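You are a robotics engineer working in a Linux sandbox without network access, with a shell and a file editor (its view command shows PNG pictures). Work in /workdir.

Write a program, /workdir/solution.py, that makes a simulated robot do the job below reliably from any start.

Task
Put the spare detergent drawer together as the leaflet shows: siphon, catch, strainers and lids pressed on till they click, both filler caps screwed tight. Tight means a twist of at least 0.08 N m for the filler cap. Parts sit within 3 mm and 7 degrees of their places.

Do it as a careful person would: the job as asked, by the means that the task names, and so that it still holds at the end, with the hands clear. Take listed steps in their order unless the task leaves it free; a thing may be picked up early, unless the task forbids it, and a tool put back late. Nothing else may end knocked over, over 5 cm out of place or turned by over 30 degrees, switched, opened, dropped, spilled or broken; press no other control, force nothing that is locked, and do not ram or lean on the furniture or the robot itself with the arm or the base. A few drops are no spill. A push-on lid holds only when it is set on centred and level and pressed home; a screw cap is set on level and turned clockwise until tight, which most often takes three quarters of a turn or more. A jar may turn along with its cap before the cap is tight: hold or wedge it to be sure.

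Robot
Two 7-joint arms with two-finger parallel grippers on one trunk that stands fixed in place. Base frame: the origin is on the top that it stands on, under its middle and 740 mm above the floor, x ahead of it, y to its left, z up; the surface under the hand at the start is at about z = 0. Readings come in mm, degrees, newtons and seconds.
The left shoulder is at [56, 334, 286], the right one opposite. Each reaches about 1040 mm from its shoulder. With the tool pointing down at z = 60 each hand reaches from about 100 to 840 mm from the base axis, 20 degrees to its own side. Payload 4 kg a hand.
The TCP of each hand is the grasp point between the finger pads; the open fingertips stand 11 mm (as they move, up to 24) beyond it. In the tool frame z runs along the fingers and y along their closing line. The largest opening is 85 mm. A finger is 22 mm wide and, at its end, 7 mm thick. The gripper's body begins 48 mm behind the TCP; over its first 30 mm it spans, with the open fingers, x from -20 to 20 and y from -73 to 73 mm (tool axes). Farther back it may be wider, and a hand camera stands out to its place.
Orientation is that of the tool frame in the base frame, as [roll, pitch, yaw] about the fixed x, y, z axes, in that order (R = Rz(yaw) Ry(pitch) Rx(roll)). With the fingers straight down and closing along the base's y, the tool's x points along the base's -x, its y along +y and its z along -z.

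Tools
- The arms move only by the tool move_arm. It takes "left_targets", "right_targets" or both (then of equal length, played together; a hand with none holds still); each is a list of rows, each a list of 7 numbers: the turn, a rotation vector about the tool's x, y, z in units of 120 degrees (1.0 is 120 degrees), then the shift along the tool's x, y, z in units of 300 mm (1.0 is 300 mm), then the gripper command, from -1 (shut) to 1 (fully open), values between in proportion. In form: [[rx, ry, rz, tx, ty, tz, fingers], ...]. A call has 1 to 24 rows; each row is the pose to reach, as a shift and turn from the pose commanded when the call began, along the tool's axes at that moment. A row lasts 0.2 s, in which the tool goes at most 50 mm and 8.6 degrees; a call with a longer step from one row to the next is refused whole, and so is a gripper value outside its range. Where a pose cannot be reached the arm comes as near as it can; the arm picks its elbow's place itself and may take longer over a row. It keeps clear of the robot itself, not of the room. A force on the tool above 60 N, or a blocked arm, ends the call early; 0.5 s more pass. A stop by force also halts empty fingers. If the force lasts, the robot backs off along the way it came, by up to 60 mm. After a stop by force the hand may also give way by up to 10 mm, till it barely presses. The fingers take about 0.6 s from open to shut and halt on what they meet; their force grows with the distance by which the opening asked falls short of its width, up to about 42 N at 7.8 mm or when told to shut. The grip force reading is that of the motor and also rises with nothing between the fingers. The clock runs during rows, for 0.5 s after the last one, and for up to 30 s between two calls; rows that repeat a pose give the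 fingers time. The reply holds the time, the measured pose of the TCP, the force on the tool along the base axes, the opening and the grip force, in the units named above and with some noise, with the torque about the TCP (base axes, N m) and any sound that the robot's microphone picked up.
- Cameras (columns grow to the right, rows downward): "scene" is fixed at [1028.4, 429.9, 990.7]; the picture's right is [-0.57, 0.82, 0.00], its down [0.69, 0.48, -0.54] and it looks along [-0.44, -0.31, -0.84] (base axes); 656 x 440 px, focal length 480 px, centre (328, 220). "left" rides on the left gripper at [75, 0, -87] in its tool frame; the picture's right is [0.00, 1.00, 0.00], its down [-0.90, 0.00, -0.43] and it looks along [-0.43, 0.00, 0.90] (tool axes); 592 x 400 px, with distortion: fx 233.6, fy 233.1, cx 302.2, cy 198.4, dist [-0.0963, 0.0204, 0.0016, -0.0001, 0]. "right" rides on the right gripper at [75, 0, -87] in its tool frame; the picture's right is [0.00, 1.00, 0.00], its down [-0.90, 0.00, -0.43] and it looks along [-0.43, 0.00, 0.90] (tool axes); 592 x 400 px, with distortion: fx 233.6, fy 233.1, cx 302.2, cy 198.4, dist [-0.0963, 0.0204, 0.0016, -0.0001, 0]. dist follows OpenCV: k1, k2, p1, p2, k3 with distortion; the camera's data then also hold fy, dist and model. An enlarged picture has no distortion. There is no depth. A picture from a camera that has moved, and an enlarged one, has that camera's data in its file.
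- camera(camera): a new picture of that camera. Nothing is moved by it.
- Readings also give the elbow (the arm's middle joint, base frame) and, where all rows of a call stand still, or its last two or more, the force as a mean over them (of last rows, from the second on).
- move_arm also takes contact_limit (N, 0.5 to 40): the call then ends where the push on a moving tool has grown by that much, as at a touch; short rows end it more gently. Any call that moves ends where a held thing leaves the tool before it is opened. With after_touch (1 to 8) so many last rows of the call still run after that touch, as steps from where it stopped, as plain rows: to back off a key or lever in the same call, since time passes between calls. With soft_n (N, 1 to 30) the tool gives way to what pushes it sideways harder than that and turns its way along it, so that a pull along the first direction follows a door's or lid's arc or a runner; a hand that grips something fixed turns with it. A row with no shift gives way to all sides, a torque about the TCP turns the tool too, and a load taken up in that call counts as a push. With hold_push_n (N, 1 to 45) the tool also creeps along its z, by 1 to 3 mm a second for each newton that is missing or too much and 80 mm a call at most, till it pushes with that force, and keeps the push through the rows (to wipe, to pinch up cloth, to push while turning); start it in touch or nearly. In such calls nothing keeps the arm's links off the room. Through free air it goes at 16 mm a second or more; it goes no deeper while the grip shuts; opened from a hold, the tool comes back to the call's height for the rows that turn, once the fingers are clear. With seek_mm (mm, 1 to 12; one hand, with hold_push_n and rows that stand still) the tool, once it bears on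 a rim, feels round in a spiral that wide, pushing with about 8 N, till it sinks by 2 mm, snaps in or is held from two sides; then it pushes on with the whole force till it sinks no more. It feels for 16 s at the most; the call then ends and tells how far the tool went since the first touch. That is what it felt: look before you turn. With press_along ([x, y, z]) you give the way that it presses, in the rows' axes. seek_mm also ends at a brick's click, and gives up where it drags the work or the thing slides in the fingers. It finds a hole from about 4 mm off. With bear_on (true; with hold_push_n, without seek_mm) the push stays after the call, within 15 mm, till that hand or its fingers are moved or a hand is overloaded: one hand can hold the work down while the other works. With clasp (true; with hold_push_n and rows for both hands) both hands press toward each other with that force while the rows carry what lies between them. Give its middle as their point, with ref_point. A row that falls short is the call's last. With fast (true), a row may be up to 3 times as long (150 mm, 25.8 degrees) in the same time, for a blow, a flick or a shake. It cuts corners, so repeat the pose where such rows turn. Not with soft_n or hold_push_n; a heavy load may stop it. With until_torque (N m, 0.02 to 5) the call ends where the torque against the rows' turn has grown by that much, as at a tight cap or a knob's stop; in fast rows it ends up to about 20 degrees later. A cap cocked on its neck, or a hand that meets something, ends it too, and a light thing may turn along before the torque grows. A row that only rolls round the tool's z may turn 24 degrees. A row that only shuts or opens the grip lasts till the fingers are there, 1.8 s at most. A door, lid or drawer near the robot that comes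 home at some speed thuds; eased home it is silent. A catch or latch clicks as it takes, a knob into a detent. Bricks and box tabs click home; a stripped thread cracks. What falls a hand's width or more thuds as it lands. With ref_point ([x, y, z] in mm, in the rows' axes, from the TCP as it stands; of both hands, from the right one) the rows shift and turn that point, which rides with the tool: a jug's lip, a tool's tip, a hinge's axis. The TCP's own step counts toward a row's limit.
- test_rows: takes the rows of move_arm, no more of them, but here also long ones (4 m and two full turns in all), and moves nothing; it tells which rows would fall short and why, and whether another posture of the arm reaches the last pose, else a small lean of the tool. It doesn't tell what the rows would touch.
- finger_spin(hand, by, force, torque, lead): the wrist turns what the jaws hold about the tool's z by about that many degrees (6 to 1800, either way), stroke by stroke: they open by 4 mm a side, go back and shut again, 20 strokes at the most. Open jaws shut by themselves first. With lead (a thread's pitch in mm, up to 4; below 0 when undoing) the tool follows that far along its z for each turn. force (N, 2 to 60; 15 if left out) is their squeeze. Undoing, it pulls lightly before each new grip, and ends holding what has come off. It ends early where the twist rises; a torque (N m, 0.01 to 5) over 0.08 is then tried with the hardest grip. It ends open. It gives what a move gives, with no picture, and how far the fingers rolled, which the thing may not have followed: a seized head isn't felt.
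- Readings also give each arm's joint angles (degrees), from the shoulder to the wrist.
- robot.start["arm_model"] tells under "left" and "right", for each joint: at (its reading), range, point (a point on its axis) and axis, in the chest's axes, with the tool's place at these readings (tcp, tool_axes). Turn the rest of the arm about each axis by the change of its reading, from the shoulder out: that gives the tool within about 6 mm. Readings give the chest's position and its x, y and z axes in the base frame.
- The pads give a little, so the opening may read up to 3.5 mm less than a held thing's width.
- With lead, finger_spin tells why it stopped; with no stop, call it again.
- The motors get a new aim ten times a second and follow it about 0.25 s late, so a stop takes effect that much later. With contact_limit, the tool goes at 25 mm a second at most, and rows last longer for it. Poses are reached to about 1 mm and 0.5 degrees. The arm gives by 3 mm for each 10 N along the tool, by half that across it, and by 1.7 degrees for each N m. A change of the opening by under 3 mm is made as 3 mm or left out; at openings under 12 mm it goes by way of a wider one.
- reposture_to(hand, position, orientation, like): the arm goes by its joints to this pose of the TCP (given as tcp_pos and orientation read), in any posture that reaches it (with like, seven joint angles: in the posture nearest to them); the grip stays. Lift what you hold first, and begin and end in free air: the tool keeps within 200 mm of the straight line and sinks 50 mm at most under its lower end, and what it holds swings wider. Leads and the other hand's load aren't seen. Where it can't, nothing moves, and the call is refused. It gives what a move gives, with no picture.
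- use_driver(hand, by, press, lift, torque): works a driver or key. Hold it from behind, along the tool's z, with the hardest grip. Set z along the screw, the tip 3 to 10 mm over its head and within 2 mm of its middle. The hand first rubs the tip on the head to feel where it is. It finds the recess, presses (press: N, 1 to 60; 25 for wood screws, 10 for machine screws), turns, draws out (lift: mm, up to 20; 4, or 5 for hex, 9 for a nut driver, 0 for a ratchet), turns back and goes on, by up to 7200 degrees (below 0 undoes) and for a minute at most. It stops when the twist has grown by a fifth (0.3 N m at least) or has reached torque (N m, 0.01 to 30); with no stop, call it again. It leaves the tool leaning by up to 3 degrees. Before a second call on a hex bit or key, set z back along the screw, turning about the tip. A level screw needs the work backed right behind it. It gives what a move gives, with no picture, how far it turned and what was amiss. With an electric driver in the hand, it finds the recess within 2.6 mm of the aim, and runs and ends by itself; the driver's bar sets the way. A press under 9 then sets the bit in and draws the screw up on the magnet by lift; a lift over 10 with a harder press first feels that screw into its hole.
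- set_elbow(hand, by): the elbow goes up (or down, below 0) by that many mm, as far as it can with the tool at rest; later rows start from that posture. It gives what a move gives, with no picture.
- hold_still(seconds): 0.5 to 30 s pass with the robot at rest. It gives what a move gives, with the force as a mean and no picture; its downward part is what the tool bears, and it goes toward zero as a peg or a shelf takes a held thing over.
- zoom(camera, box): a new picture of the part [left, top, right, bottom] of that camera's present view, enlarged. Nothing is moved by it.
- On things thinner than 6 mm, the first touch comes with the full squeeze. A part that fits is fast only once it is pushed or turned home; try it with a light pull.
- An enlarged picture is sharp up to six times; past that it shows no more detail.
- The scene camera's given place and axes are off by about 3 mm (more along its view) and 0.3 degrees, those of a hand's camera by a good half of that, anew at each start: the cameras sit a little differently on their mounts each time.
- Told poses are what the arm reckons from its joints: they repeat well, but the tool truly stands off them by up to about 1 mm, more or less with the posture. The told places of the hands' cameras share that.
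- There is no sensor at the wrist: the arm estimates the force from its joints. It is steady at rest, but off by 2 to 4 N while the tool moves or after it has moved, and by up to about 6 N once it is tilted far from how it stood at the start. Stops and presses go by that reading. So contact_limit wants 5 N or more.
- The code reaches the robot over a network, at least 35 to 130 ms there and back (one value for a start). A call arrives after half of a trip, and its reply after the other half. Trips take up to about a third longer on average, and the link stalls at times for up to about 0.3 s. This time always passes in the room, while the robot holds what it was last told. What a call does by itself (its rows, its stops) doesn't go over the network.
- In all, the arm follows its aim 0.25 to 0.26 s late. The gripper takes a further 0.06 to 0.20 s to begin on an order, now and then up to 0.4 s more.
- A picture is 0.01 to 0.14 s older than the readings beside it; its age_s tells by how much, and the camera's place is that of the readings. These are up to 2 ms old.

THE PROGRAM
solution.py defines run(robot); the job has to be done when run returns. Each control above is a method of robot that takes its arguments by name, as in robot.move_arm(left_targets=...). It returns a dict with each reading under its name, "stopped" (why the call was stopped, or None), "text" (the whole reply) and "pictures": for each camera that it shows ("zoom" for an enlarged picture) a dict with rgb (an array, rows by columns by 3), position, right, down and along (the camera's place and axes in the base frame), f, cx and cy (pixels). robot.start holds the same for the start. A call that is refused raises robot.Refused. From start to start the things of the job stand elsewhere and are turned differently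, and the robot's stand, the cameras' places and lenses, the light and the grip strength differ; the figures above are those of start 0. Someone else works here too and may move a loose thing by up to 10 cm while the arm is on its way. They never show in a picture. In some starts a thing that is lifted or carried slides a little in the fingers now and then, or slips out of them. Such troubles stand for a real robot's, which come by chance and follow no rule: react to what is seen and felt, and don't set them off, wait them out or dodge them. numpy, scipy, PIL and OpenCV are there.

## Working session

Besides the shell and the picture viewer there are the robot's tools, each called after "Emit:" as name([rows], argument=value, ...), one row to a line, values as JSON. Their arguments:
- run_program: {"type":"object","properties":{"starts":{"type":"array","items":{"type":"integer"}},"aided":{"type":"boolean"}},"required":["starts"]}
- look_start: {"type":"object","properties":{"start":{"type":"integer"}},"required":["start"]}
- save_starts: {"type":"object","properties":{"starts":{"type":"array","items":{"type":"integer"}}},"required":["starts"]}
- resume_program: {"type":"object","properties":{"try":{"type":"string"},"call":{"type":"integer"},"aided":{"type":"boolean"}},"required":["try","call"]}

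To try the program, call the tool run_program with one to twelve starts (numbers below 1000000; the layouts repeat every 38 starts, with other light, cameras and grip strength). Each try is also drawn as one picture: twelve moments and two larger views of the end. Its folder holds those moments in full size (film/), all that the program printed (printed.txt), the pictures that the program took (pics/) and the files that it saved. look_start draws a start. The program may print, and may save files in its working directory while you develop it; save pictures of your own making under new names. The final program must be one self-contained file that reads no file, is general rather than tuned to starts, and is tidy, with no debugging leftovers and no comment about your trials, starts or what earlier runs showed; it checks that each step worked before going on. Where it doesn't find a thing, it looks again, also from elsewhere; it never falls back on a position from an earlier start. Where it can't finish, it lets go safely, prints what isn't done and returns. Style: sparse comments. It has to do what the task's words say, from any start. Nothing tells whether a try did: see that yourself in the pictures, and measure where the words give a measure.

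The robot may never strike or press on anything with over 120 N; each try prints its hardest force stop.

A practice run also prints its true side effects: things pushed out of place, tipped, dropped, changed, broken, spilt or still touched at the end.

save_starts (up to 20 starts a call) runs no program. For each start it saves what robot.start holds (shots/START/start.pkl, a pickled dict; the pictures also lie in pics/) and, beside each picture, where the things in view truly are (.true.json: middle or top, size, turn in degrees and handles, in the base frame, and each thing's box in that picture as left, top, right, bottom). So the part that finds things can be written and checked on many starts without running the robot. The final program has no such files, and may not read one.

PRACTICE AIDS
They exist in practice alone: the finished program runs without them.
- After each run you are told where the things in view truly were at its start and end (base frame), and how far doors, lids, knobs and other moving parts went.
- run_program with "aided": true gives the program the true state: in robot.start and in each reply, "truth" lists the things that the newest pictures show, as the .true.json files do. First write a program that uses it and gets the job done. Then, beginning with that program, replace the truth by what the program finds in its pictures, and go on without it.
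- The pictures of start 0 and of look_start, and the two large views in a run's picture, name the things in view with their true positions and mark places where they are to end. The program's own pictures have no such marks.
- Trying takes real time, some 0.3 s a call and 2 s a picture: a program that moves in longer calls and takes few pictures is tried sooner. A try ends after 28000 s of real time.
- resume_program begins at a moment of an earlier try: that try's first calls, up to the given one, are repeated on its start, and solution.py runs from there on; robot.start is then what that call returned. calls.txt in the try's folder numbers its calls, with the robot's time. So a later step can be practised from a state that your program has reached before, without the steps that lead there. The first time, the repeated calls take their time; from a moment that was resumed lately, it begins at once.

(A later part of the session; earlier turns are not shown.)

Emit:
run_program(starts=[157,158,162,164,168,169,170,172,173,175,177,178], aided=true)

```text
start 157: the program ran to its end; ended at 2332 s after 1717 calls; force stops 0; side effects: none; picture: runs/037_start157/film.png
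truly, at the start (base frame, mm): detergent drawer tray middle [385.0, -205.0, 23.0], turned 124.0 degrees; powder flap middle [388.0, 20.0, 32.0], turned -122.0 degrees; drawer front middle [439.0, -464.0, 37.0], turned 47.0 degrees; detergent tank middle [79.0, -154.0, 30.0], turned -136.0 degrees; softener tank middle [562.0, -318.0, 30.0], turned 26.0 degrees; siphon cap middle [738.0, -456.0, 11.0], turned -165.0 degrees; release catch middle [333.0, -30.0, 9.0], turned -141.0 degrees; strainer middle [88.0, 83.0, 9.0], turned 144.0 degrees; detergent tank lid middle [233.0, -8.0, 11.0], turned -38.0 degrees; filler cap middle [91.0, -9.0, 8.0], turned 113.0 degrees; strainer middle [512.0, -496.0, 9.0], turned 57.0 degrees; softener tank lid middle [281.0, -431.0, 11.0], turned 32.0 degrees; filler cap middle [585.0, -463.0, 8.0], turned -9.0 degrees; leaflet middle [666.0, -59.0, 133.0], turned -39.0 degrees
truly, at the end (base frame, mm): detergent drawer tray middle [388.0, -203.0, 23.0], turned 118.0 degrees; powder flap middle [372.0, -212.0, 36.0], turned -62.0 degrees; drawer front middle [272.0, -264.0, 37.0], turned -62.0 degrees; detergent tank middle [120.0, -180.0, 30.0], turned -60.0 degrees; softener tank middle [388.0, -267.0, 34.0], turned -61.0 degrees; siphon cap middle [477.0, -231.0, 34.0], turned -75.0 degrees; release catch middle [396.0, -200.0, 20.0], turned -115.0 degrees; detergent tank lid middle [233.0, -8.0, 11.0], turned -38.0 degrees; strainer middle [388.0, -267.0, 32.0], turned 14.0 degrees; softener tank lid middle [388.0, -267.0, 69.0], turned -61.0 degrees; filler cap middle [388.0, -267.0, 78.0], turned 106.0 degrees; leaflet middle [666.0, -59.0, 133.0], turned -39.0 degrees
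+FFF+-+-+-++

start 158: the program ran to its end; ended at 2012 s after 1652 calls; force stops 0; side effects: none; picture: runs/037_start158/film.png
truly, at the start (base frame, mm): detergent drawer tray middle [291.0, -128.0, 23.0], turned -84.0 degrees; powder flap middle [228.0, 283.0, 32.0], turned 46.0 degrees; drawer front middle [386.0, -348.0, 37.0], turned -78.0 degrees; detergent tank middle [354.0, 67.0, 30.0], turned 64.0 degrees; softener tank middle [106.0, -585.0, 30.0], turned 131.0 degrees; siphon cap middle [285.0, -553.0, 11.0], turned -134.0 degrees; release catch middle [407.0, 299.0, 9.0], turned 39.0 degrees; strainer middle [94.0, -144.0, 9.0], turned -11.0 degrees; detergent tank lid middle [101.0, 153.0, 11.0], turned 128.0 degrees; filler cap middle [449.0, 240.0, 8.0], turned -99.0 degrees; strainer middle [484.0, -186.0, 9.0], turned -110.0 degrees; softener tank lid middle [181.0, -435.0, 11.0], turned 59.0 degrees; filler cap middle [376.0, -484.0, 8.0], turned 55.0 degrees; catch block middle [378.0, 180.0, 9.0], turned -90.0 degrees; dish brush middle [598.0, 380.0, 20.0], turned -82.0 degrees; leaflet middle [614.0, -83.0, 133.0], turned -89.0 degrees
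truly, at the end (base frame, mm): detergent drawer tray middle [347.0, 4.0, 23.0], turned -94.0 degrees; powder flap middle [344.0, 5.0, 36.0], turned 86.0 degrees; drawer front middle [406.0, -280.0, 20.0], turned -72.0 degrees; detergent tank middle [359.0, 60.0, 34.0], turned -94.0 degrees; softener tank middle [324.0, -51.0, 34.0], turned -94.0 degrees; siphon cap middle [422.0, -58.0, 36.0], turned -110.0 degrees; release catch middle [443.0, -3.0, 45.0], turned 85.0 degrees; detergent tank lid middle [359.0, 60.0, 69.0], turned 86.0 degrees; filler cap middle [359.0, 60.0, 79.0], turned 166.0 degrees; strainer middle [359.0, 60.0, 32.0], turned -27.0 degrees; softener tank lid middle [324.0, -51.0, 69.0], turned 86.0 degrees; filler cap middle [394.0, -464.0, 8.0], turned 51.0 degrees; leaflet middle [614.0, -83.0, 133.0], turned -89.0 degrees; catch block middle [378.0, 180.0, 9.0], turned -90.0 degrees; dish brush middle [598.0, 380.0, 20.0], turned -82.0 degrees
+++++++++FFF

start 162: the program ran to its end; ended at 1819 s after 1361 calls; force stops 0; side effects: none; picture: runs/037_start162/film.png
truly, at the start (base frame, mm): detergent drawer tray middle [271.0, 164.0, 23.0], turned 82.0 degrees; powder flap middle [461.0, 494.0, 32.0], turned -172.0 degrees; drawer front middle [314.0, -55.0, 37.0], turned -67.0 degrees; detergent tank middle [271.0, 313.0, 30.0], turned -91.0 degrees; softener tank middle [168.0, 7.0, 30.0], turned 89.0 degrees; siphon cap middle [416.0, -176.0, 11.0], turned 36.0 degrees; release catch middle [293.0, 472.0, 9.0], turned -120.0 degrees; strainer middle [411.0, 370.0, 9.0], turned 1.0 degrees; detergent tank lid middle [87.0, 458.0, 11.0], turned -117.0 degrees; filler cap middle [312.0, 572.0, 8.0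], turned 26.0 degrees; strainer middle [413.0, -41.0, 9.0], turned 12.0 degrees; softener tank lid middle [106.0, -137.0, 11.0], turned 139.0 degrees; filler cap middle [462.0, 12.0, 8.0], turned 104.0 degrees; catch block middle [378.0, 480.0, 9.0], turned -90.0 degrees; leaflet middle [615.0, 170.0, 133.0], turned -88.0 degrees; dish brush middle [598.0, 680.0, 20.0], turned -82.0 degrees
truly, at the end (base frame, mm): detergent drawer tray middle [262.0, 152.0, 23.0], turned 80.0 degrees; powder flap middle [264.0, 152.0, 36.0], turned -100.0 degrees; drawer front middle [376.0, 134.0, 38.0], turned 80.0 degrees; detergent tank middle [245.0, 99.0, 34.0], turned 80.0 degrees; softener tank middle [289.0, 205.0, 34.0], turned -100.0 degrees; siphon cap middle [331.0, -27.0, 11.0], turned -177.0 degrees; release catch middle [167.0, 169.0, 45.0], turned 81.0 degrees; strainer middle [289.0, 205.0, 32.0], turned -126.0 degrees; detergent tank lid middle [245.0, 99.0, 69.0], turned 81.0 degrees; filler cap middle [290.0, 205.0, 78.0], turned 139.0 degrees; strainer middle [245.0, 99.0, 32.0], turned 87.0 degrees; softener tank lid middle [290.0, 205.0, 69.0], turned -100.0 degrees; filler cap middle [245.0, 99.0, 78.0], turned -128.0 degrees; leaflet middle [617.0, 170.0, 133.0], turned -87.0 degrees; catch block middle [378.0, 481.0, 9.0], turned -91.0 degrees
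++F+++++++++

start 164: the program ran to its end; ended at 1526 s after 1249 calls; force stops 0; side effects: none; picture: runs/037_start164/film.png
truly, at the start (base frame, mm): detergent drawer tray middle [331.0, 112.0, 23.0], turned -93.0 degrees; powder flap middle [342.0, 340.0, 32.0], turned 63.0 degrees; drawer front middle [418.0, -116.0, 37.0], turned -79.0 degrees; detergent tank middle [275.0, 250.0, 30.0], turned -87.0 degrees; softener tank middle [172.0, -56.0, 30.0], turned 89.0 degrees; siphon cap middle [278.0, -266.0, 11.0], turned 150.0 degrees; release catch middle [249.0, 447.0, 9.0], turned -109.0 degrees; strainer middle [98.0, 152.0, 9.0], turned 152.0 degrees; detergent tank lid middle [427.0, 523.0, 11.0], turned 100.0 degrees; filler cap middle [220.0, 541.0, 8.0], turned 30.0 degrees; strainer middle [325.0, -71.0, 9.0], turned 84.0 degrees; softener tank lid middle [271.0, -188.0, 11.0], turned 92.0 degrees; filler cap middle [119.0, -210.0, 8.0], turned -44.0 degrees; catch block middle [428.0, 430.0, 9.0], turned -90.0 degrees; leaflet middle [623.0, 126.0, 133.0], turned -76.0 degrees; dish brush middle [648.0, 630.0, 20.0], turned -82.0 degrees
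truly, at the end (base frame, mm): detergent drawer tray middle [334.0, 113.0, 23.0], turned -95.0 degrees; powder flap middle [332.0, 114.0, 36.0], turned -95.0 degrees; drawer front middle [219.0, 123.0, 38.0], turned -95.0 degrees; detergent tank middle [346.0, 169.0, 34.0], turned 85.0 degrees; softener tank middle [311.0, 59.0, 34.0], turned 85.0 degrees; siphon cap middle [409.0, 50.0, 36.0], turned -172.0 degrees; release catch middle [430.0, 105.0, 45.0], turned -95.0 degrees; detergent tank lid middle [346.0, 169.0, 69.0], turned 85.0 degrees; filler cap middle [346.0, 169.0, 78.0], turned -93.0 degrees; softener tank lid middle [311.0, 59.0, 69.0], turned 85.0 degrees; filler cap middle [85.0, -185.0, 8.0], turned 159.0 degrees; leaflet middle [623.0, 126.0, 133.0], turned -76.0 degrees; catch block middle [428.0, 430.0, 9.0], turned -90.0 degrees
++++++++++F+

start 168: the program ran to its end; ended at 948 s after 934 calls; force stops 0; side effects: none; picture: runs/037_start168/film.png
truly, at the start (base frame, mm): detergent drawer tray middle [296.0, -173.0, 23.0], turned -87.0 degrees; powder flap middle [261.0, 140.0, 32.0], turned -27.0 degrees; drawer front middle [397.0, -555.0, 37.0], turned 13.0 degrees; detergent tank middle [316.0, -33.0, 30.0], turned 92.0 degrees; softener tank middle [326.0, -352.0, 30.0], turned -32.0 degrees; siphon cap middle [277.0, -472.0, 11.0], turned -137.0 degrees; release catch middle [629.0, 53.0, 9.0], turned 140.0 degrees; strainer middle [61.0, -177.0, 9.0], turned 87.0 degrees; detergent tank lid middle [352.0, 51.0, 11.0], turned -87.0 degrees; filler cap middle [220.0, 208.0, 8.0], turned 102.0 degrees; strainer middle [219.0, -402.0, 9.0], turned 32.0 degrees; softener tank lid middle [78.0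, -484.0, 11.0], turned -174.0 degrees; filler cap middle [444.0, -355.0, 8.0], turned 129.0 degrees; catch block middle [428.0, 130.0, 9.0], turned -90.0 degrees; leaflet middle [600.0, -253.0, 133.0], turned -86.0 degrees; dish brush middle [648.0, 330.0, 20.0], turned -82.0 degrees
truly, at the end (base frame, mm): detergent drawer tray middle [297.0, -184.0, 23.0], turned -88.0 degrees; powder flap middle [295.0, -184.0, 36.0], turned -88.0 degrees; drawer front middle [182.0, -187.0, 38.0], turned -88.0 degrees; detergent tank middle [304.0, -133.0, 59.0], turned 92.0 degrees; softener tank middle [280.0, -240.0, 34.0], turned -88.0 degrees; siphon cap middle [379.0, -238.0, 36.0], turned 92.0 degrees; release catch middle [538.0, 126.0, 9.0], turned -12.0 degrees; strainer middle [61.0, -177.0, 9.0], turned 87.0 degrees; detergent tank lid middle [352.0, 51.0, 11.0], turned -87.0 degrees; filler cap middle [220.0, 208.0, 8.0], turned 102.0 degrees; strainer middle [334.0, -377.0, 9.0], turned 20.0 degrees; softener tank lid middle [280.0, -240.0, 69.0], turned -89.0 degrees; filler cap middle [441.0, -314.0, 8.0], turned 145.0 degrees; leaflet middle [600.0, -253.0, 133.0], turned -86.0 degrees; catch block middle [428.0, 130.0, 9.0], turned -90.0 degrees
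+F+F+-F-+-F+

start 169: the program ran to its end; ended at 2121 s after 1678 calls; force stops 0; side effects: none; picture: runs/037_start169/film.png
truly, at the start (base frame, mm): detergent drawer tray middle [416.0, 171.0, 23.0], turned -129.0 degrees; powder flap middle [361.0, 578.0, 32.0], turned 139.0 degrees; drawer front middle [225.0, -100.0, 37.0], turned 55.0 degrees; detergent tank middle [337.0, 451.0, 30.0], turned 59.0 degrees; softener tank middle [246.0, 128.0, 30.0], turned -130.0 degrees; siphon cap middle [168.0, 10.0, 11.0], turned -29.0 degrees; release catch middle [516.0, 391.0, 9.0], turned 0.0 degrees; strainer middle [554.0, 604.0, 9.0], turned 41.0 degrees; detergent tank lid middle [607.0, 514.0, 11.0], turned -12.0 degrees; filler cap middle [549.0, 239.0, 8.0], turned -57.0 degrees; strainer middle [76.0, 187.0, 9.0], turned -45.0 degrees; softener tank lid middle [122.0, 80.0, 11.0], turned -38.0 degrees; filler cap middle [131.0, -45.0, 8.0], turned 89.0 degrees; leaflet middle [557.0, -37.0, 133.0], turned -135.0 degrees; catch block middle [677.0, 355.0, 9.0], turned -135.0 degrees
truly, at the end (base frame, mm): detergent drawer tray middle [417.0, 172.0, 23.0], turned -129.0 degrees; powder flap middle [415.0, 172.0, 36.0], turned 51.0 degrees; drawer front middle [327.0, 243.0, 38.0], turned -129.0 degrees; detergent tank middle [458.0, 210.0, 34.0], turned -129.0 degrees; softener tank middle [367.0, 140.0, 34.0], turned 51.0 degrees; siphon cap middle [444.0, 78.0, 36.0], turned -147.0 degrees; release catch middle [492.0, 111.0, 45.0], turned -129.0 degrees; strainer middle [458.0, 210.0, 32.0], turned 39.0 degrees; detergent tank lid middle [693.0, 508.0, 11.0], turned 168.0 degrees; filler cap middle [549.0, 239.0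, 8.0], turned -57.0 degrees; softener tank lid middle [367.0, 140.0, 69.0], turned 51.0 degrees; filler cap middle [239.0, 79.0, 8.0], turned -155.0 degrees; leaflet middle [557.0, -37.0, 133.0], turned -135.0 degrees; catch block middle [677.0, 355.0, 9.0], turned -135.0 degrees
+++++++F+-F+

start 170: the program ran to its end; ended at 1583 s after 1094 calls; force stops 0; side effects: none; picture: runs/037_start170/film.png
truly, at the start (base frame, mm): detergent drawer tray middle [386.0, -166.0, 23.0], turned 106.0 degrees; drawer front middle [423.0, -390.0, 37.0], turned -90.0 degrees; detergent tank middle [314.0, 14.0, 30.0], turned 72.0 degrees; softener tank middle [311.0, -350.0, 30.0], turned -90.0 degrees; siphon cap middle [76.0, -453.0, 11.0], turned -75.0 degrees; release catch middle [164.0, 75.0, 9.0], turned 74.0 degrees; strainer middle [473.0, 62.0, 9.0], turned -70.0 degrees; detergent tank lid middle [355.0, 263.0, 11.0], turned -79.0 degrees; filler cap middle [66.0, 145.0, 8.0], turned -94.0 degrees; strainer middle [221.0, -217.0, 9.0], turned 95.0 degrees; softener tank lid middle [290.0, -483.0, 11.0], turned -46.0 degrees; filler cap middle [492.0, -428.0, 8.0], turned -6.0 degrees; catch block middle [428.0, 130.0, 9.0], turned -90.0 degrees; leaflet middle [627.0, -192.0, 133.0], turned -90.0 degrees; dish brush middle [648.0, 330.0, 20.0], turned -82.0 degrees
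truly, at the end (base frame, mm): detergent drawer tray middle [395.0, -163.0, 23.0], turned 105.0 degrees; powder flap middle [186.0, -173.0, 9.0], turned -64.0 degrees; drawer front middle [507.0, -133.0, 38.0], turned 105.0 degrees; detergent tank middle [402.0, -218.0, 34.0], turned 105.0 degrees; softener tank middle [398.0, -104.0, 34.0], turned -76.0 degrees; siphon cap middle [303.0, -129.0, 36.0], turned 121.0 degrees; release catch middle [301.0, -188.0, 45.0], turned 106.0 degrees; strainer middle [518.0, -17.0, 9.0], turned 12.0 degrees; detergent tank lid middle [402.0, -218.0, 69.0], turned 105.0 degrees; filler cap middle [398.0, -104.0, 78.0], turned -66.0 degrees; softener tank lid middle [398.0, -104.0, 69.0], turned -76.0 degrees; filler cap middle [402.0, -218.0, 78.0], turned 16.0 degrees; leaflet middle [638.0, -193.0, 133.0], turned -90.0 degrees; catch block middle [428.0, 130.0, 9.0], turned -90.0 degrees
F+++++F+++++

start 172: the program ran to its end; ended at 1863 s after 1598 calls; force stops 0; side effects: none; picture: runs/037_start172/film.png
truly, at the start (base frame, mm): detergent drawer tray middle [375.0, 23.0, 23.0], turned -88.0 degrees; powder flap middle [475.0, 204.0, 32.0], turned -118.0 degrees; drawer front middle [428.0, -191.0, 37.0], turned -89.0 degrees; detergent tank middle [127.0, 12.0, 30.0], turned 27.0 degrees; softener tank middle [177.0, -219.0, 30.0], turned 7.0 degrees; siphon cap middle [290.0, -106.0, 11.0], turned 26.0 degrees; release catch middle [514.0, 304.0, 9.0], turned 74.0 degrees; strainer middle [216.0, 283.0, 9.0], turned 6.0 degrees; detergent tank lid middle [299.0, 188.0, 11.0], turned -105.0 degrees; filler cap middle [329.0, 413.0, 8.0], turned -171.0 degrees; strainer middle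 [418.0, -333.0, 9.0], turned 32.0 degrees; softener tank lid middle [297.0, -256.0, 11.0], turned 171.0 degrees; filler cap middle [381.0, -433.0, 8.0], turned 52.0 degrees; catch block middle [428.0, 330.0, 9.0], turned -90.0 degrees; leaflet middle [651.0, -3.0, 133.0], turned -96.0 degrees; dish brush middle [648.0, 530.0, 20.0], turned -82.0 degrees
truly, at the end (base frame, mm): detergent drawer tray middle [377.0, 21.0, 23.0], turned -88.0 degrees; powder flap middle [374.0, 21.0, 36.0], turned 92.0 degrees; drawer front middle [261.0, 16.0, 38.0], turned -88.0 degrees; detergent tank middle [383.0, 77.0, 34.0], turned 92.0 degrees; softener tank middle [362.0, -36.0, 34.0], turned -88.0 degrees; siphon cap middle [459.0, -32.0, 36.0], turned -20.0 degrees; release catch middle [473.0, 25.0, 45.0], turned -88.0 degrees; detergent tank lid middle [383.0, 77.0, 69.0], turned 92.0 degrees; filler cap middle [121.0, 101.0, 8.0], turned -120.0 degrees; strainer middle [362.0, -36.0, 32.0], turned 168.0 degrees; softener tank lid middle [363.0, -216.0, 11.0], turned -174.0 degrees; catch block middle [428.0, 330.0, 9.0], turned -90.0 degrees; leaflet middle [654.0, -4.0, 133.0], turned -95.0 degrees
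++++++++FF-+

start 173: the program ran to its end; ended at 2768 s after 2378 calls; force stops 0; side effects: none; picture: runs/037_start173/film.png
truly, at the start (base frame, mm): detergent drawer tray middle [274.0, -19.0, 23.0], turned -1.0 degrees; powder flap middle [451.0, 144.0, 32.0], turned 41.0 degrees; drawer front middle [433.0, -92.0, 37.0], turned 105.0 degrees; detergent tank middle [194.0, 169.0, 30.0], turned 78.0 degrees; softener tank middle [271.0, -229.0, 30.0], turned 22.0 degrees; siphon cap middle [324.0, -408.0, 11.0], turned 110.0 degrees; release catch middle [422.0, 44.0, 9.0], turned 175.0 degrees; strainer middle [443.0, 273.0, 9.0], turned -154.0 degrees; detergent tank lid middle [268.0, 259.0, 11.0], turned 87.0 degrees; strainer middle [412.0, -272.0, 9.0], turned 120.0 degrees; softener tank lid middle [70.0, -169.0, 11.0], turned -24.0 degrees; filler cap middle [235.0, -400.0, 8.0], turned -35.0 degrees; leaflet middle [629.0, -42.0, 133.0], turned -83.0 degrees; catch block middle [428.0, 330.0, 9.0], turned -90.0 degrees; dish brush middle [648.0, 530.0, 20.0], turned -82.0 degrees
truly, at the end (base frame, mm): detergent drawer tray middle [282.0, -20.0, 23.0], turned -1.0 degrees; powder flap middle [282.0, -22.0, 36.0], turned 0.0 degrees; drawer front middle [279.0, -136.0, 38.0], turned -1.0 degrees; detergent tank middle [227.0, -11.0, 34.0], turned -1.0 degrees; softener tank middle [337.0, -40.0, 34.0], turned 179.0 degrees; siphon cap middle [340.0, 58.0, 36.0], turned 103.0 degrees; release catch middle [284.0, 77.0, 45.0], turned -1.0 degrees; strainer middle [227.0, -11.0, 32.0], turned -16.0 degrees; detergent tank lid middle [227.0, -11.0, 69.0], turned -1.0 degrees; filler cap middle [120.0, 140.0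, 8.0], turned 106.0 degrees; softener tank lid middle [337.0, -40.0, 69.0], turned 179.0 degrees; filler cap middle [233.0, 196.0, 17.0], turned 120.0 degrees; leaflet middle [629.0, -42.0, 133.0], turned -83.0 degrees
+++++++++FF+

start 175: the program ran to its end; ended at 1771 s after 1371 calls; force stops 0; side effects: none; picture: runs/037_start175/film.png
truly, at the start (base frame, mm): detergent drawer tray middle [339.0, 96.0, 23.0], turned -86.0 degrees; powder flap middle [308.0, 469.0, 32.0], turned 105.0 degrees; drawer front middle [426.0, -153.0, 37.0], turned -92.0 degrees; detergent tank middle [294.0, 268.0, 30.0], turned -88.0 degrees; softener tank middle [313.0, -38.0, 30.0], turned -92.0 degrees; siphon cap middle [130.0, 106.0, 11.0], turned -136.0 degrees; release catch middle [361.0, 539.0, 9.0], turned 103.0 degrees; strainer middle [501.0, 151.0, 9.0], turned -92.0 degrees; detergent tank lid middle [365.0, 353.0, 11.0], turned -93.0 degrees; filler cap middle [439.0, 254.0, 8.0], turned -130.0 degrees; strainer middle [151.0, -83.0, 9.0], turned 173.0 degrees; softener tank lid middle [232.0, -230.0, 11.0], turned 164.0 degrees; filler cap middle [328.0, -129.0, 8.0], turned -131.0 degrees; catch block middle [428.0, 430.0, 9.0], turned -90.0 degrees; leaflet middle [644.0, 20.0, 133.0], turned -95.0 degrees; dish brush middle [648.0, 630.0, 20.0], turned -82.0 degrees
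truly, at the end (base frame, mm): detergent drawer tray middle [342.0, 93.0, 23.0], turned -86.0 degrees; powder flap middle [340.0, 93.0, 36.0], turned -86.0 degrees; drawer front middle [502.0, -157.0, 20.0], turned -95.0 degrees; detergent tank middle [346.0, 150.0, 34.0], turned -85.0 degrees; softener tank middle [329.0, 36.0, 34.0], turned -86.0 degrees; siphon cap middle [426.0, 43.0, 36.0], turned -160.0 degrees; release catch middle [333.0, 410.0, 13.0], turned 26.0 degrees; strainer middle [346.0, 150.0, 32.0], turned -41.0 degrees; detergent tank lid middle [358.0, 276.0, 11.0], turned -93.0 degrees; filler cap middle [565.0, 341.0, 8.0], turned 124.0 degrees; softener tank lid middle [329.0, 36.0, 69.0], turned 94.0 degrees; filler cap middle [117.0, -138.0, 17.0], turned -64.0 degrees; leaflet middle [644.0, 20.0, 133.0], turned -94.0 degrees; plastic cup middle [648.0, -520.0, 50.0], turned -90.0 degrees
+F+++++F+-FF

start 177: the program ran to its end; ended at 1111 s after 1101 calls; force stops 0; side effects: none; picture: runs/037_start177/film.png
truly, at the start (base frame, mm): detergent drawer tray middle [325.0, 0.0, 23.0], turned -90.0 degrees; powder flap middle [337.0, 378.0, 32.0], turned 4.0 degrees; drawer front middle [435.0, -226.0, 37.0], turned 16.0 degrees; detergent tank middle [304.0, 150.0, 30.0], turned -90.0 degrees; softener tank middle [422.0, -441.0, 30.0], turned -74.0 degrees; siphon cap middle [267.0, -229.0, 11.0], turned 138.0 degrees; release catch middle [394.0, 275.0, 9.0], turned 69.0 degrees; strainer middle [469.0, 132.0, 9.0], turned 80.0 degrees; detergent tank lid middle [255.0, 278.0, 11.0], turned -83.0 degrees; filler cap middle [120.0, 1.0, 8.0], turned -14.0 degrees; strainer middle [459.0, -133.0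, 9.0], turned 69.0 degrees; softener tank lid middle [248.0, -133.0, 11.0], turned 95.0 degrees; filler cap middle [510.0, -331.0, 8.0], turned -170.0 degrees; catch block middle [428.0, 330.0, 9.0], turned -90.0 degrees; leaflet middle [615.0, 80.0, 133.0], turned -89.0 degrees
truly, at the end (base frame, mm): detergent drawer tray middle [320.0, -59.0, 23.0], turned -94.0 degrees; powder flap middle [318.0, -60.0, 36.0], turned 86.0 degrees; drawer front middle [207.0, 3.0, 37.0], turned -94.0 degrees; detergent tank middle [331.0, -4.0, 34.0], turned -94.0 degrees; softener tank middle [422.0, -441.0, 30.0], turned -74.0 degrees; siphon cap middle [396.0, -121.0, 36.0], turned 126.0 degrees; release catch middle [417.0, -66.0, 45.0], turned 86.0 degrees; strainer middle [469.0, 132.0, 9.0], turned 80.0 degrees; detergent tank lid middle [255.0, 278.0, 11.0], turned -83.0 degrees; filler cap middle [120.0, 1.0, 8.0], turned -14.0 degrees; strainer middle [438.0, -112.0, 9.0], turned 164.0 degrees; softener tank lid middle [251.0, -174.0, 11.0], turned 89.0 degrees; filler cap middle [510.0, -331.0, 8.0], turned -170.0 degrees; leaflet middle [615.0, 80.0, 133.0], turned -89.0 degrees; catch block middle [428.0, 330.0, 9.0], turned -90.0 degrees
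+++FF------+

start 178: the program ran to its end; ended at 2422 s after 2557 calls; force stops 0; side effects: none; picture: runs/037_start178/film.png
truly, at the start (base frame, mm): detergent drawer tray middle [346.0, 99.0, 23.0], turned -97.0 degrees; powder flap middle [484.0, 227.0, 32.0], turned -4.0 degrees; drawer front middle [431.0, -289.0, 37.0], turned -103.0 degrees; detergent tank middle [288.0, 250.0, 30.0], turned -84.0 degrees; softener tank middle [259.0, -49.0, 30.0], turned -93.0 degrees; siphon cap middle [444.0, -125.0, 11.0], turned 45.0 degrees; release catch middle [161.0, 387.0, 9.0], turned 68.0 degrees; strainer middle [181.0, 510.0, 9.0], turned 82.0 degrees; detergent tank lid middle [319.0, 328.0, 11.0], turned -89.0 degrees; filler cap middle [310.0, 452.0, 8.0], turned 42.0 degrees; strainer middle [349.0, -186.0, 9.0], turned -170.0 degrees; softener tank lid middle [205.0, -151.0, 11.0], turned -91.0 degrees; filler cap middle [310.0, -343.0, 8.0], turned 36.0 degrees; catch block middle [428.0, 430.0, 9.0], turned -90.0 degrees; leaflet middle [645.0, 107.0, 133.0], turned -84.0 degrees; dish brush middle [648.0, 630.0, 20.0], turned -82.0 degrees
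truly, at the end (base frame, mm): detergent drawer tray middle [345.0, 99.0, 23.0], turned -97.0 degrees; powder flap middle [343.0, 100.0, 36.0], turned 83.0 degrees; drawer front middle [230.0, 114.0, 38.0], turned -97.0 degrees; detergent tank middle [360.0, 155.0, 34.0], turned -97.0 degrees; softener tank middle [320.0, 45.0, 34.0], turned -97.0 degrees; release catch middle [441.0, 88.0, 45.0], turned -97.0 degrees; detergent tank lid middle [360.0, 155.0, 69.0], turned -97.0 degrees; filler cap middle [381.0, 464.0, 8.0], turned 168.0 degrees; softener tank lid middle [320.0, 45.0, 69.0], turned -97.0 degrees; leaflet middle [645.0, 107.0, 133.0], turned -84.0 degrees; catch block middle [428.0, 430.0, 9.0], turned -90.0 degrees
++F+++F++FF+
```

```bash
cd /workdir && cat > dev/fails.py <<'E'
import glob,re,sys,collections
for r in sorted(glob.glob(f'/workdir/runs/{sys.argv[1]}*')):
    L=open(r+'/log.txt').read().split('\n'); idx=[i for i,l in enumerate(L) if re.search(r' (DROP|FAIL) ',l)]
    last=0
    for i in idx:
        l=L[i]
        if ' FAIL ' in l:
            tr=collections.Counter(re.sub(r'^.*TROUBLE ','',x).replace('the ','').replace(' of detergent','').replace(' of softener','')[:58] for x in L[last:i] if 'TROUBLE' in x and 'slipped' not in x and 'refused' not in x)
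            n=[int(m[1]) for x in L[last:i] if (m:=re.search(r'#(\d+) recover',x))]
            print(r[-3:],n[:1],re.sub(r' of the| +',' ',l)[:24].split('FAIL')[-1],re.sub(r'\.0| ','',l.split('TRUE')[-1]),dict(tr.most_common(3)))
        last=i
E
python3 dev/fails.py 037; grep -h "cpu" runs/037*/log.txt | tr '\n' ' '; grep -c DROP runs/037*/log.txt | cut -d: -f2 | paste -sd+ | bc
```

```text
157 [146]  release catc ([393,-200,20],180,[4,36]) {'neither hand can take release catch where it lies': 8, 'release catch is no longer where it was': 3, 'release catch does not click': 1}
157 [259]  siphon cap t ([481,-230,34],0,[4,64]) {'siphon cap is no longer where it was': 10, 'siphon cap does not click': 2}
157 [447]  detergent ta ([352,-161,86],1,[54,117]) {'detergent tank does not go into its place': 12}
158 [852]  filler cap   ([288,-71,105],0,[97,113]) {'filler cap lid does not get tight': 1, 'filler cap lid does not get to its place': 1}
158 [1460]  filler cap   ([394,-464,8],0,[0,16]) {'neither hand can take filler cap lid where it lies': 12}
158 [1522]  drawer front ([406,-280,20],87,[-2,42]) {'neither hand can take drawer front where it lies': 12}
162 [220]  siphon cap n ([331,-27,11],90,[-4,26]) {'neither hand can take siphon cap where it lies': 12}
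164 [1155]  filler cap   ([85,-185,8],180,[0,16]) {'neither hand can take filler cap lid where it lies': 12}
168 [191]  release catc ([538,126,9],90,[0,18]) {'neither hand can take release catch where it lies': 12}
168 [287]  detergent ta ([303,-133,59],38,[20,98]) {'neither hand can take detergent tank where it lies': 11, 'fingers closed to 4 mm on detergent tank': 1}
168 [672]  strainer  so ([415,-349,9],90,[-2,20]) {'neither hand can take strainer tank where it lies': 11}
168 [847]  filler cap   ([441,-314,8],180,[0,16]) {'neither hand can take filler cap lid where it lies': 12}
169 [681]  detergent li ([693,508,11],180,[0,23]) {'left hand did not arrive: out of reach': 3, 'detergent lid does not get to its place': 1}
169 [1092]  filler cap   ([240,80,109],180,[101,117]) {'filler cap lid does not go into its place': 1, 'filler cap lid is other way round': 1, 'filler cap lid does not get to its place': 1}
170 [96]  powder flap n ([187,-176,13],96,[-9,34]) {'neither hand can take powder flap where it lies': 12}
170 [581]  strainer  so ([518,-17,9],90,[-4,22]) {'neither hand can take strainer tank where it lies': 12}
172 [1055]  softener lid ([370,-216,11],0,[0,23]) {'neither hand can take softener lid where it lies': 12}
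172 [1075]  filler cap   ([119,101,112],180,[104,120]) {'filler cap lid does not get to its place': 1}
173 [774]  filler cap   ([226,-10,94],177,[84,103]) {'filler cap lid does not go into its place': 12}
173 [1581]  filler cap   ([119,-161,110],180,[102,118]) {'filler cap lid does not go into its place': 6, 'filler cap lid does not get to its place': 1}
175 [152]  release catc ([330,392,13],63,[-7,34]) {'neither hand can take release catch where it lies': 12}
175 [635]  detergent li ([358,276,11],0,[0,23]) {'neither hand can take detergent lid where it lies': 12}
175 [758]  filler cap   ([117,-138,17],90,[-5,39]) {'filler cap lid does not go into its place': 4, 'filler cap lid is other way round': 1, 'filler cap lid does not get to its place': 1}
175 [1356]  drawer front ([502,-157,20],87,[-2,42]) {'neither hand can take drawer front where it lies': 12}
177 [279]  detergent ta ([332,-5,34],0,[4,64]) {'fingers closed to 3 mm on detergent tank': 3, 'neither hand can take detergent tank where it lies': 3, 'detergent tank does not get to its place': 1}
177 [1016]  softener tan ([422,-441,30],0,[0,60]) {'place tank is out of reach': 13}
178 [254]  siphon cap n ([293,-101,11],90,[-3,24]) {'neither hand can take siphon cap where it lies': 12}
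178 [493]  strainer  so ([349,-186,9],90,[0,18]) {'not found: strainer tank': 1, 'strainer tank does not get to its place': 1}
178 [1743]  filler cap   ([381,464,8],180,[0,16]) {'neither hand can take filler cap lid where it lies': 12}
178 [1772]  filler cap   ([120,-139,109],180,[101,118]) {'filler cap lid does not go into its place': 6, 'filler cap lid does not get to its place': 1}
2331.5 cpu 276.581586579 2011.5 cpu 547.979562973 1818.2 cpu 355.790292958 1524.5 cpu 376.077145314  947.8 cpu 316.958931808 2119.8 cpu 566.514031229 1581.7 cpu 275.056195165 1862.6 cpu 535.125637434 2767.1 cpu 438.284640943 1761.8 cpu 424.315685894 1109.9 cpu 435.72907895 2421.0 cpu 757.218887856 bash: bc: command not found
```

```bash
cd /workdir && ./lg 037_start173 150 | awk '/DROP filler cap of the det/{f=1} f' | grep -v "cont=\|drawer" | head -22; ./lg 037_start172 150 | awk '/DROP filler cap of the det/{f=1} f' | grep -v "cont=\|drawer\|make_way" | head -32
```

```text
 917.4 DROP filler cap of the detergent lid from [190.6 345.9 108.6] by 1
 920.4 TROUBLE the filler cap of the detergent lid has slipped from the right hand
 920.4 #774 recover filler cap of the detergent lid
 920.4 #774 search
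 923.1 fit181 reversed_fit filler cap of s=0.57 n=1.00 d=[0.3 -0.9 -0.7] r=[0 0 0]
 923.1 fit182 reversed_fit filler cap of s=0.35 n=1.00 d=[0.1 -0.5 -0.4] r=[0 0 0]
 923.1 fit183 reversed_fit filler cap of s=0.52 n=1.00 d=[0.4 -0.8 -0.6] r=[0 0 0]
 923.1 scan right filler cap :0.63
 923.1 LIES filler cap o [249.3 312.5 13.2] tilt 4 TRUE ([250.0, 312.0, 8.0], 180, [0.0, 16.0])
 923.1 #786 take filler cap of the detergent lid cost 7 right
 933.3 fit184 reversed_fit filler cap of s=0.48 n=1.00 d=[0.5 -0.8 -0.4] r=[0 0 0]
 933.3 fit185 reversed_fit filler cap of s=0.44 n=1.00 d=[0.1 -0.6 -0.4] r=[0 0 0]
 933.3 fit186 reversed_fit filler cap of s=0.36 n=1.00 d=[0.3 -0.4 -0.2] r=[0 0 0]
 933.3 fit187 reversed_fit filler cap of s=0.38 n=1.00 d=[0.1 -0.3 -0.3] r=[0 0 0]
 933.3 scan right filler cap :+0.64 d=[-0.3 0.9 -1.4] a=4
 941.1 fit188 reversed_fit filler cap of s=0.41 n=1.00 d=[0.6 -0.8 -0.7] r=[0 0 0]
 941.1 fit189 low s=0.66 w=0.66 d=[ 0.6 -0.3 0 ]
 946.4 fit190 load filler cap of s=0.55 n=0.97 d=[0.6 -0.9 -0.1] r=[-0.1 -0.1 0 ]
 946.4 fit191 load filler cap of s=0.61 n=0.96 d=[0.4 -0.5 -0.9] r=[0.9 0.3 0 ]
 946.4 fit192 reversed_fit filler cap of s=0.33 n=0.94 d=[0 -1 -0.5] r=[0 0 0]
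 946.4 #803 insert filler cap of the detergent lid
 958.6 fit193 load filler cap of s=0.55 n=0.96 d=[-1 0.4 -0.3] r=[0.2 0.4 0 ]
1178.3 DROP filler cap of the detergent lid from [329.5 411.5 108.2] by 88
1181.9 TROUBLE the filler cap of the detergent lid has slipped from the left hand
1181.9 #1075 recover filler cap of the detergent lid
1181.9 #1075 search
1189.7 fit250 reversed_fit filler cap of s=0.34 n=1.00 d=[-0.3 -0.2 -0.1] r=[0 0 0]
1189.7 scan right filler cap :0.63
1189.7 LIES filler cap o [336.8 390.7 8 ] tilt 180 TRUE ([336.0, 391.0, 8.0], 180, [0.0, 16.0])
1189.7 #1083 take filler cap of the detergent lid cost 19 right
1197.3 fit251 reversed_fit filler cap of s=0.75 n=1.00 d=[0.2 -0.2 -0.3] r=[0 0 0]
1197.3 scan right filler cap :+0.75 d=[-0.4 0.2 -0.3] a=0
1206.6 fit252 low s=0.66 w=0.66 d=[-0.4 0.2 -1.7]
1211.9 fit253 load filler cap of s=0.58 n=0.98 d=[0.1 0.1 0 ] r=[0 0 0]
1211.9 fit254 load filler cap of s=0.64 n=0.98 d=[-0.2 0.6 -1.1] r=[2.9 3.3 0 ]
1211.9 #1100 set_down filler cap of the detergent lid cost 32 right
1231.8 LIES filler cap o [120 100 8] tilt 180 TRUE None
1231.8 #1106 take filler cap of the detergent lid cost 19 right
1234.5 fit255 reversed_fit filler cap of s=0.69 n=1.00 d=[0.2 0.1 -0.5] r=[0 0 0]
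1234.5 scan right filler cap :+0.76 d=[ 0.1 0.4 -2.1] a=0
1242.8 fit256 low s=0.66 w=0.66 d=[-0.6 -0.1 -0.1]
1247.7 fit257 load filler cap of s=0.64 n=0.98 d=[0.1 -0.2 -0.1] r=[0 0.5 0 ]
1247.7 fit258 load filler cap of s=0.67 n=0.95 d=[-0.3 -0.4 -1 ] r=[-0.6 3.3 0.2]
1247.7 #1125 set_down filler cap of the detergent lid cost 32 right
1263.1 LIES filler cap o [120 100 8] tilt 180 TRUE ([120.0, 100.0, 111.0], 180, [103.0, 119.0])
1263.1 #1130 take filler cap of the detergent lid cost 19 right
1265.3 fit259 reversed_fit filler cap of s=0.70 n=1.00 d=[0.2 0.1 -0.5] r=[0 0 0]
1265.3 scan right filler cap :+0.76 d=[ 1.2 -0.6 -2.1] a=0
1273.6 fit260 low s=0.68 w=0.68 d=[-0.1 -0.3 -0.1]
1278.5 fit261 load filler cap of s=0.63 n=0.96 d=[-0.3 0.6 -0.1] r=[-0.3 0.4 0 ]
1278.5 fit262 load filler cap of s=0.68 n=0.95 d=[-0.7 0.4 -1.2] r=[-1.5 2.7 0.2]
1278.5 #1149 set_down filler cap of the detergent lid cost 32 right
1294.7 LIES filler cap o [120 100 8] tilt 180 TRUE ([121.0, 99.0, 109.0], 180, [101.0, 117.0])
1294.7 #1154 take filler cap of the detergent lid cost 19 right
```

```bash
cd /workdir && a=runs/037_start173; b=runs/037_start172; python3 mont.py /tmp/m.png 4 0.7 $a/fit181.jpg $a/fit184.jpg $a/fit188.jpg $a/fit189.jpg $a/fit191.jpg $a/fit192.jpg $b/fit252.jpg $b/fit254.jpg
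```

```text
(no output)
```

View /tmp/m.png

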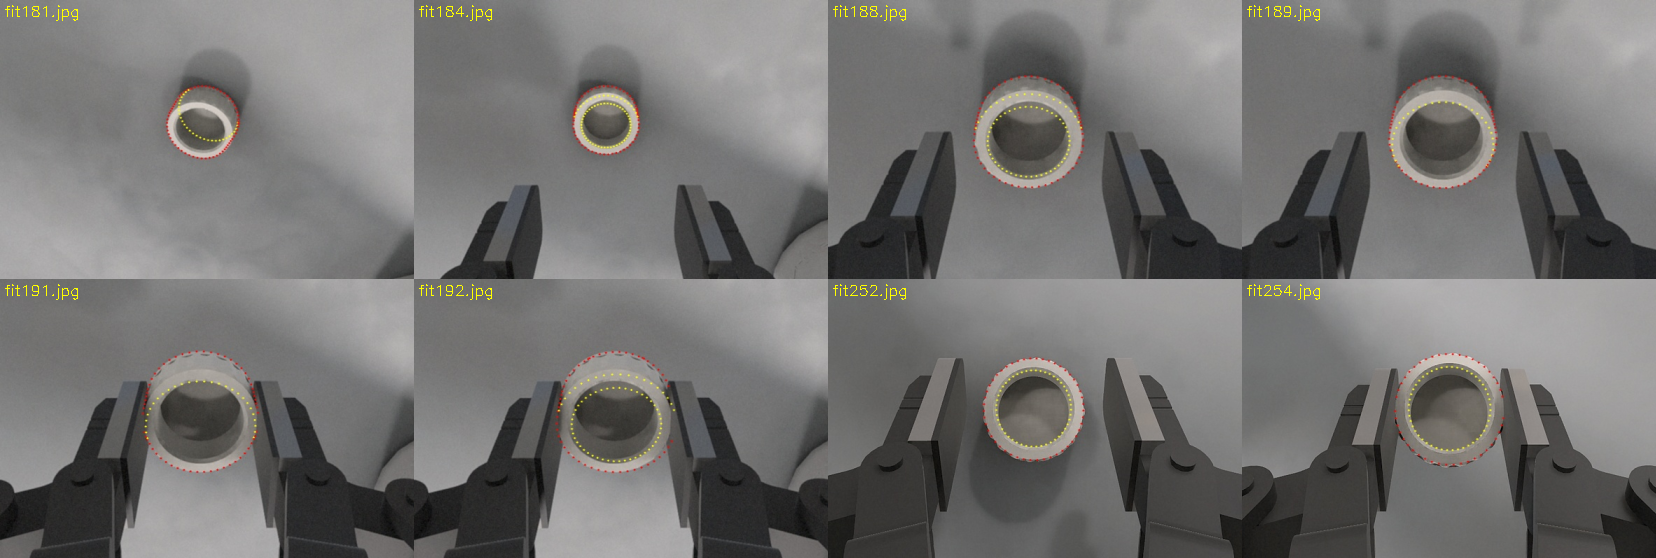

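```bash
cd /workdir && ls && wc -l src/*.py && ls runs | tail -30 && python3 dev/fails.py 037 | head -80
```

```text
dev
fastall
lay.py
lg
meas.py
mont.py
ortho.py
pics
runs
shots
solution.py
src
start0
t1.py
t10.py
t11.py
t12.py
t13.py
t14.py
t15.py
t16.py
t17.py
t18.py
t19.py
t2.py
t20.py
t21.py
t22.py
t23.py
t24.py
t3.py
t4.py
t5.py
t6.py
t7.py
t8.py
t9.py
tr
v
   235 src/a_geometry.py
   288 src/b_parts.py
   191 src/c_vision.py
    87 src/d_arm.py
   156 src/e_hand.py
   323 src/f_plan.py
   131 src/g_search.py
   315 src/h_sight.py
   334 src/i_job.py
  2060 total
030_start95
031_start78
032_start0
033_start80
034_start89
035_start60
036_start115
036_start116
036_start117
036_start118
036_start123
036_start125
036_start128
036_start133
036_start142
036_start144
036_start147
036_start148
037_start157
037_start158
037_start162
037_start164
037_start168
037_start169
037_start170
037_start172
037_start173
037_start175
037_start177
037_start178
157 [146]  release catc ([393,-200,20],180,[4,36]) {'neither hand can take release catch where it lies': 8, 'release catch is no longer where it was': 3, 'release catch does not click': 1}
157 [259]  siphon cap t ([481,-230,34],0,[4,64]) {'siphon cap is no longer where it was': 10, 'siphon cap does not click': 2}
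157 [447]  detergent ta ([352,-161,86],1,[54,117]) {'detergent tank does not go into its place': 12}
158 [852]  filler cap   ([288,-71,105],0,[97,113]) {'filler cap lid does not get tight': 1, 'filler cap lid does not get to its place': 1}
158 [1460]  filler cap   ([394,-464,8],0,[0,16]) {'neither hand can take filler cap lid where it lies': 12}
158 [1522]  drawer front ([406,-280,20],87,[-2,42]) {'neither hand can take drawer front where it lies': 12}
162 [220]  siphon cap n ([331,-27,11],90,[-4,26]) {'neither hand can take siphon cap where it lies': 12}
164 [1155]  filler cap   ([85,-185,8],180,[0,16]) {'neither hand can take filler cap lid where it lies': 12}
168 [191]  release catc ([538,126,9],90,[0,18]) {'neither hand can take release catch where it lies': 12}
168 [287]  detergent ta ([303,-133,59],38,[20,98]) {'neither hand can take detergent tank where it lies': 11, 'fingers closed to 4 mm on detergent tank': 1}
168 [672]  strainer  so ([415,-349,9],90,[-2,20]) {'neither hand can take strainer tank where it lies': 11}
168 [847]  filler cap   ([441,-314,8],180,[0,16]) {'neither hand can take filler cap lid where it lies': 12}
169 [681]  detergent li ([693,508,11],180,[0,23]) {'left hand did not arrive: out of reach': 3, 'detergent lid does not get to its place': 1}
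169 [1092]  filler cap   ([240,80,109],180,[101,117]) {'filler cap lid does not go into its place': 1, 'filler cap lid is other way round': 1, 'filler cap lid does not get to its place': 1}
170 [96]  powder flap n ([187,-176,13],96,[-9,34]) {'neither hand can take powder flap where it lies': 12}
170 [581]  strainer  so ([518,-17,9],90,[-4,22]) {'neither hand can take strainer tank where it lies': 12}
172 [1055]  softener lid ([370,-216,11],0,[0,23]) {'neither hand can take softener lid where it lies': 12}
172 [1075]  filler cap   ([119,101,112],180,[104,120]) {'filler cap lid does not get to its place': 1}
173 [774]  filler cap   ([226,-10,94],177,[84,103]) {'filler cap lid does not go into its place': 12}
173 [1581]  filler cap   ([119,-161,110],180,[102,118]) {'filler cap lid does not go into its place': 6, 'filler cap lid does not get to its place': 1}
175 [152]  release catc ([330,392,13],63,[-7,34]) {'neither hand can take release catch where it lies': 12}
175 [635]  detergent li ([358,276,11],0,[0,23]) {'neither hand can take detergent lid where it lies': 12}
175 [758]  filler cap   ([117,-138,17],90,[-5,39]) {'filler cap lid does not go into its place': 4, 'filler cap lid is other way round': 1, 'filler cap lid does not get to its place': 1}
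175 [1356]  drawer front ([502,-157,20],87,[-2,42]) {'neither hand can take drawer front where it lies': 12}
177 [279]  detergent ta ([332,-5,34],0,[4,64]) {'fingers closed to 3 mm on detergent tank': 3, 'neither hand can take detergent tank where it lies': 3, 'detergent tank does not get to its place': 1}
177 [1016]  softener tan ([422,-441,30],0,[0,60]) {'place tank is out of reach': 13}
178 [254]  siphon cap n ([293,-101,11],90,[-3,24]) {'neither hand can take siphon cap where it lies': 12}
178 [493]  strainer  so ([349,-186,9],90,[0,18]) {'not found: strainer tank': 1, 'strainer tank does not get to its place': 1}
178 [1743]  filler cap   ([381,464,8],180,[0,16]) {'neither hand can take filler cap lid where it lies': 12}
178 [1772]  filler cap   ([120,-139,109],180,[101,118]) {'filler cap lid does not go into its place': 6, 'filler cap lid does not get to its place': 1}
```

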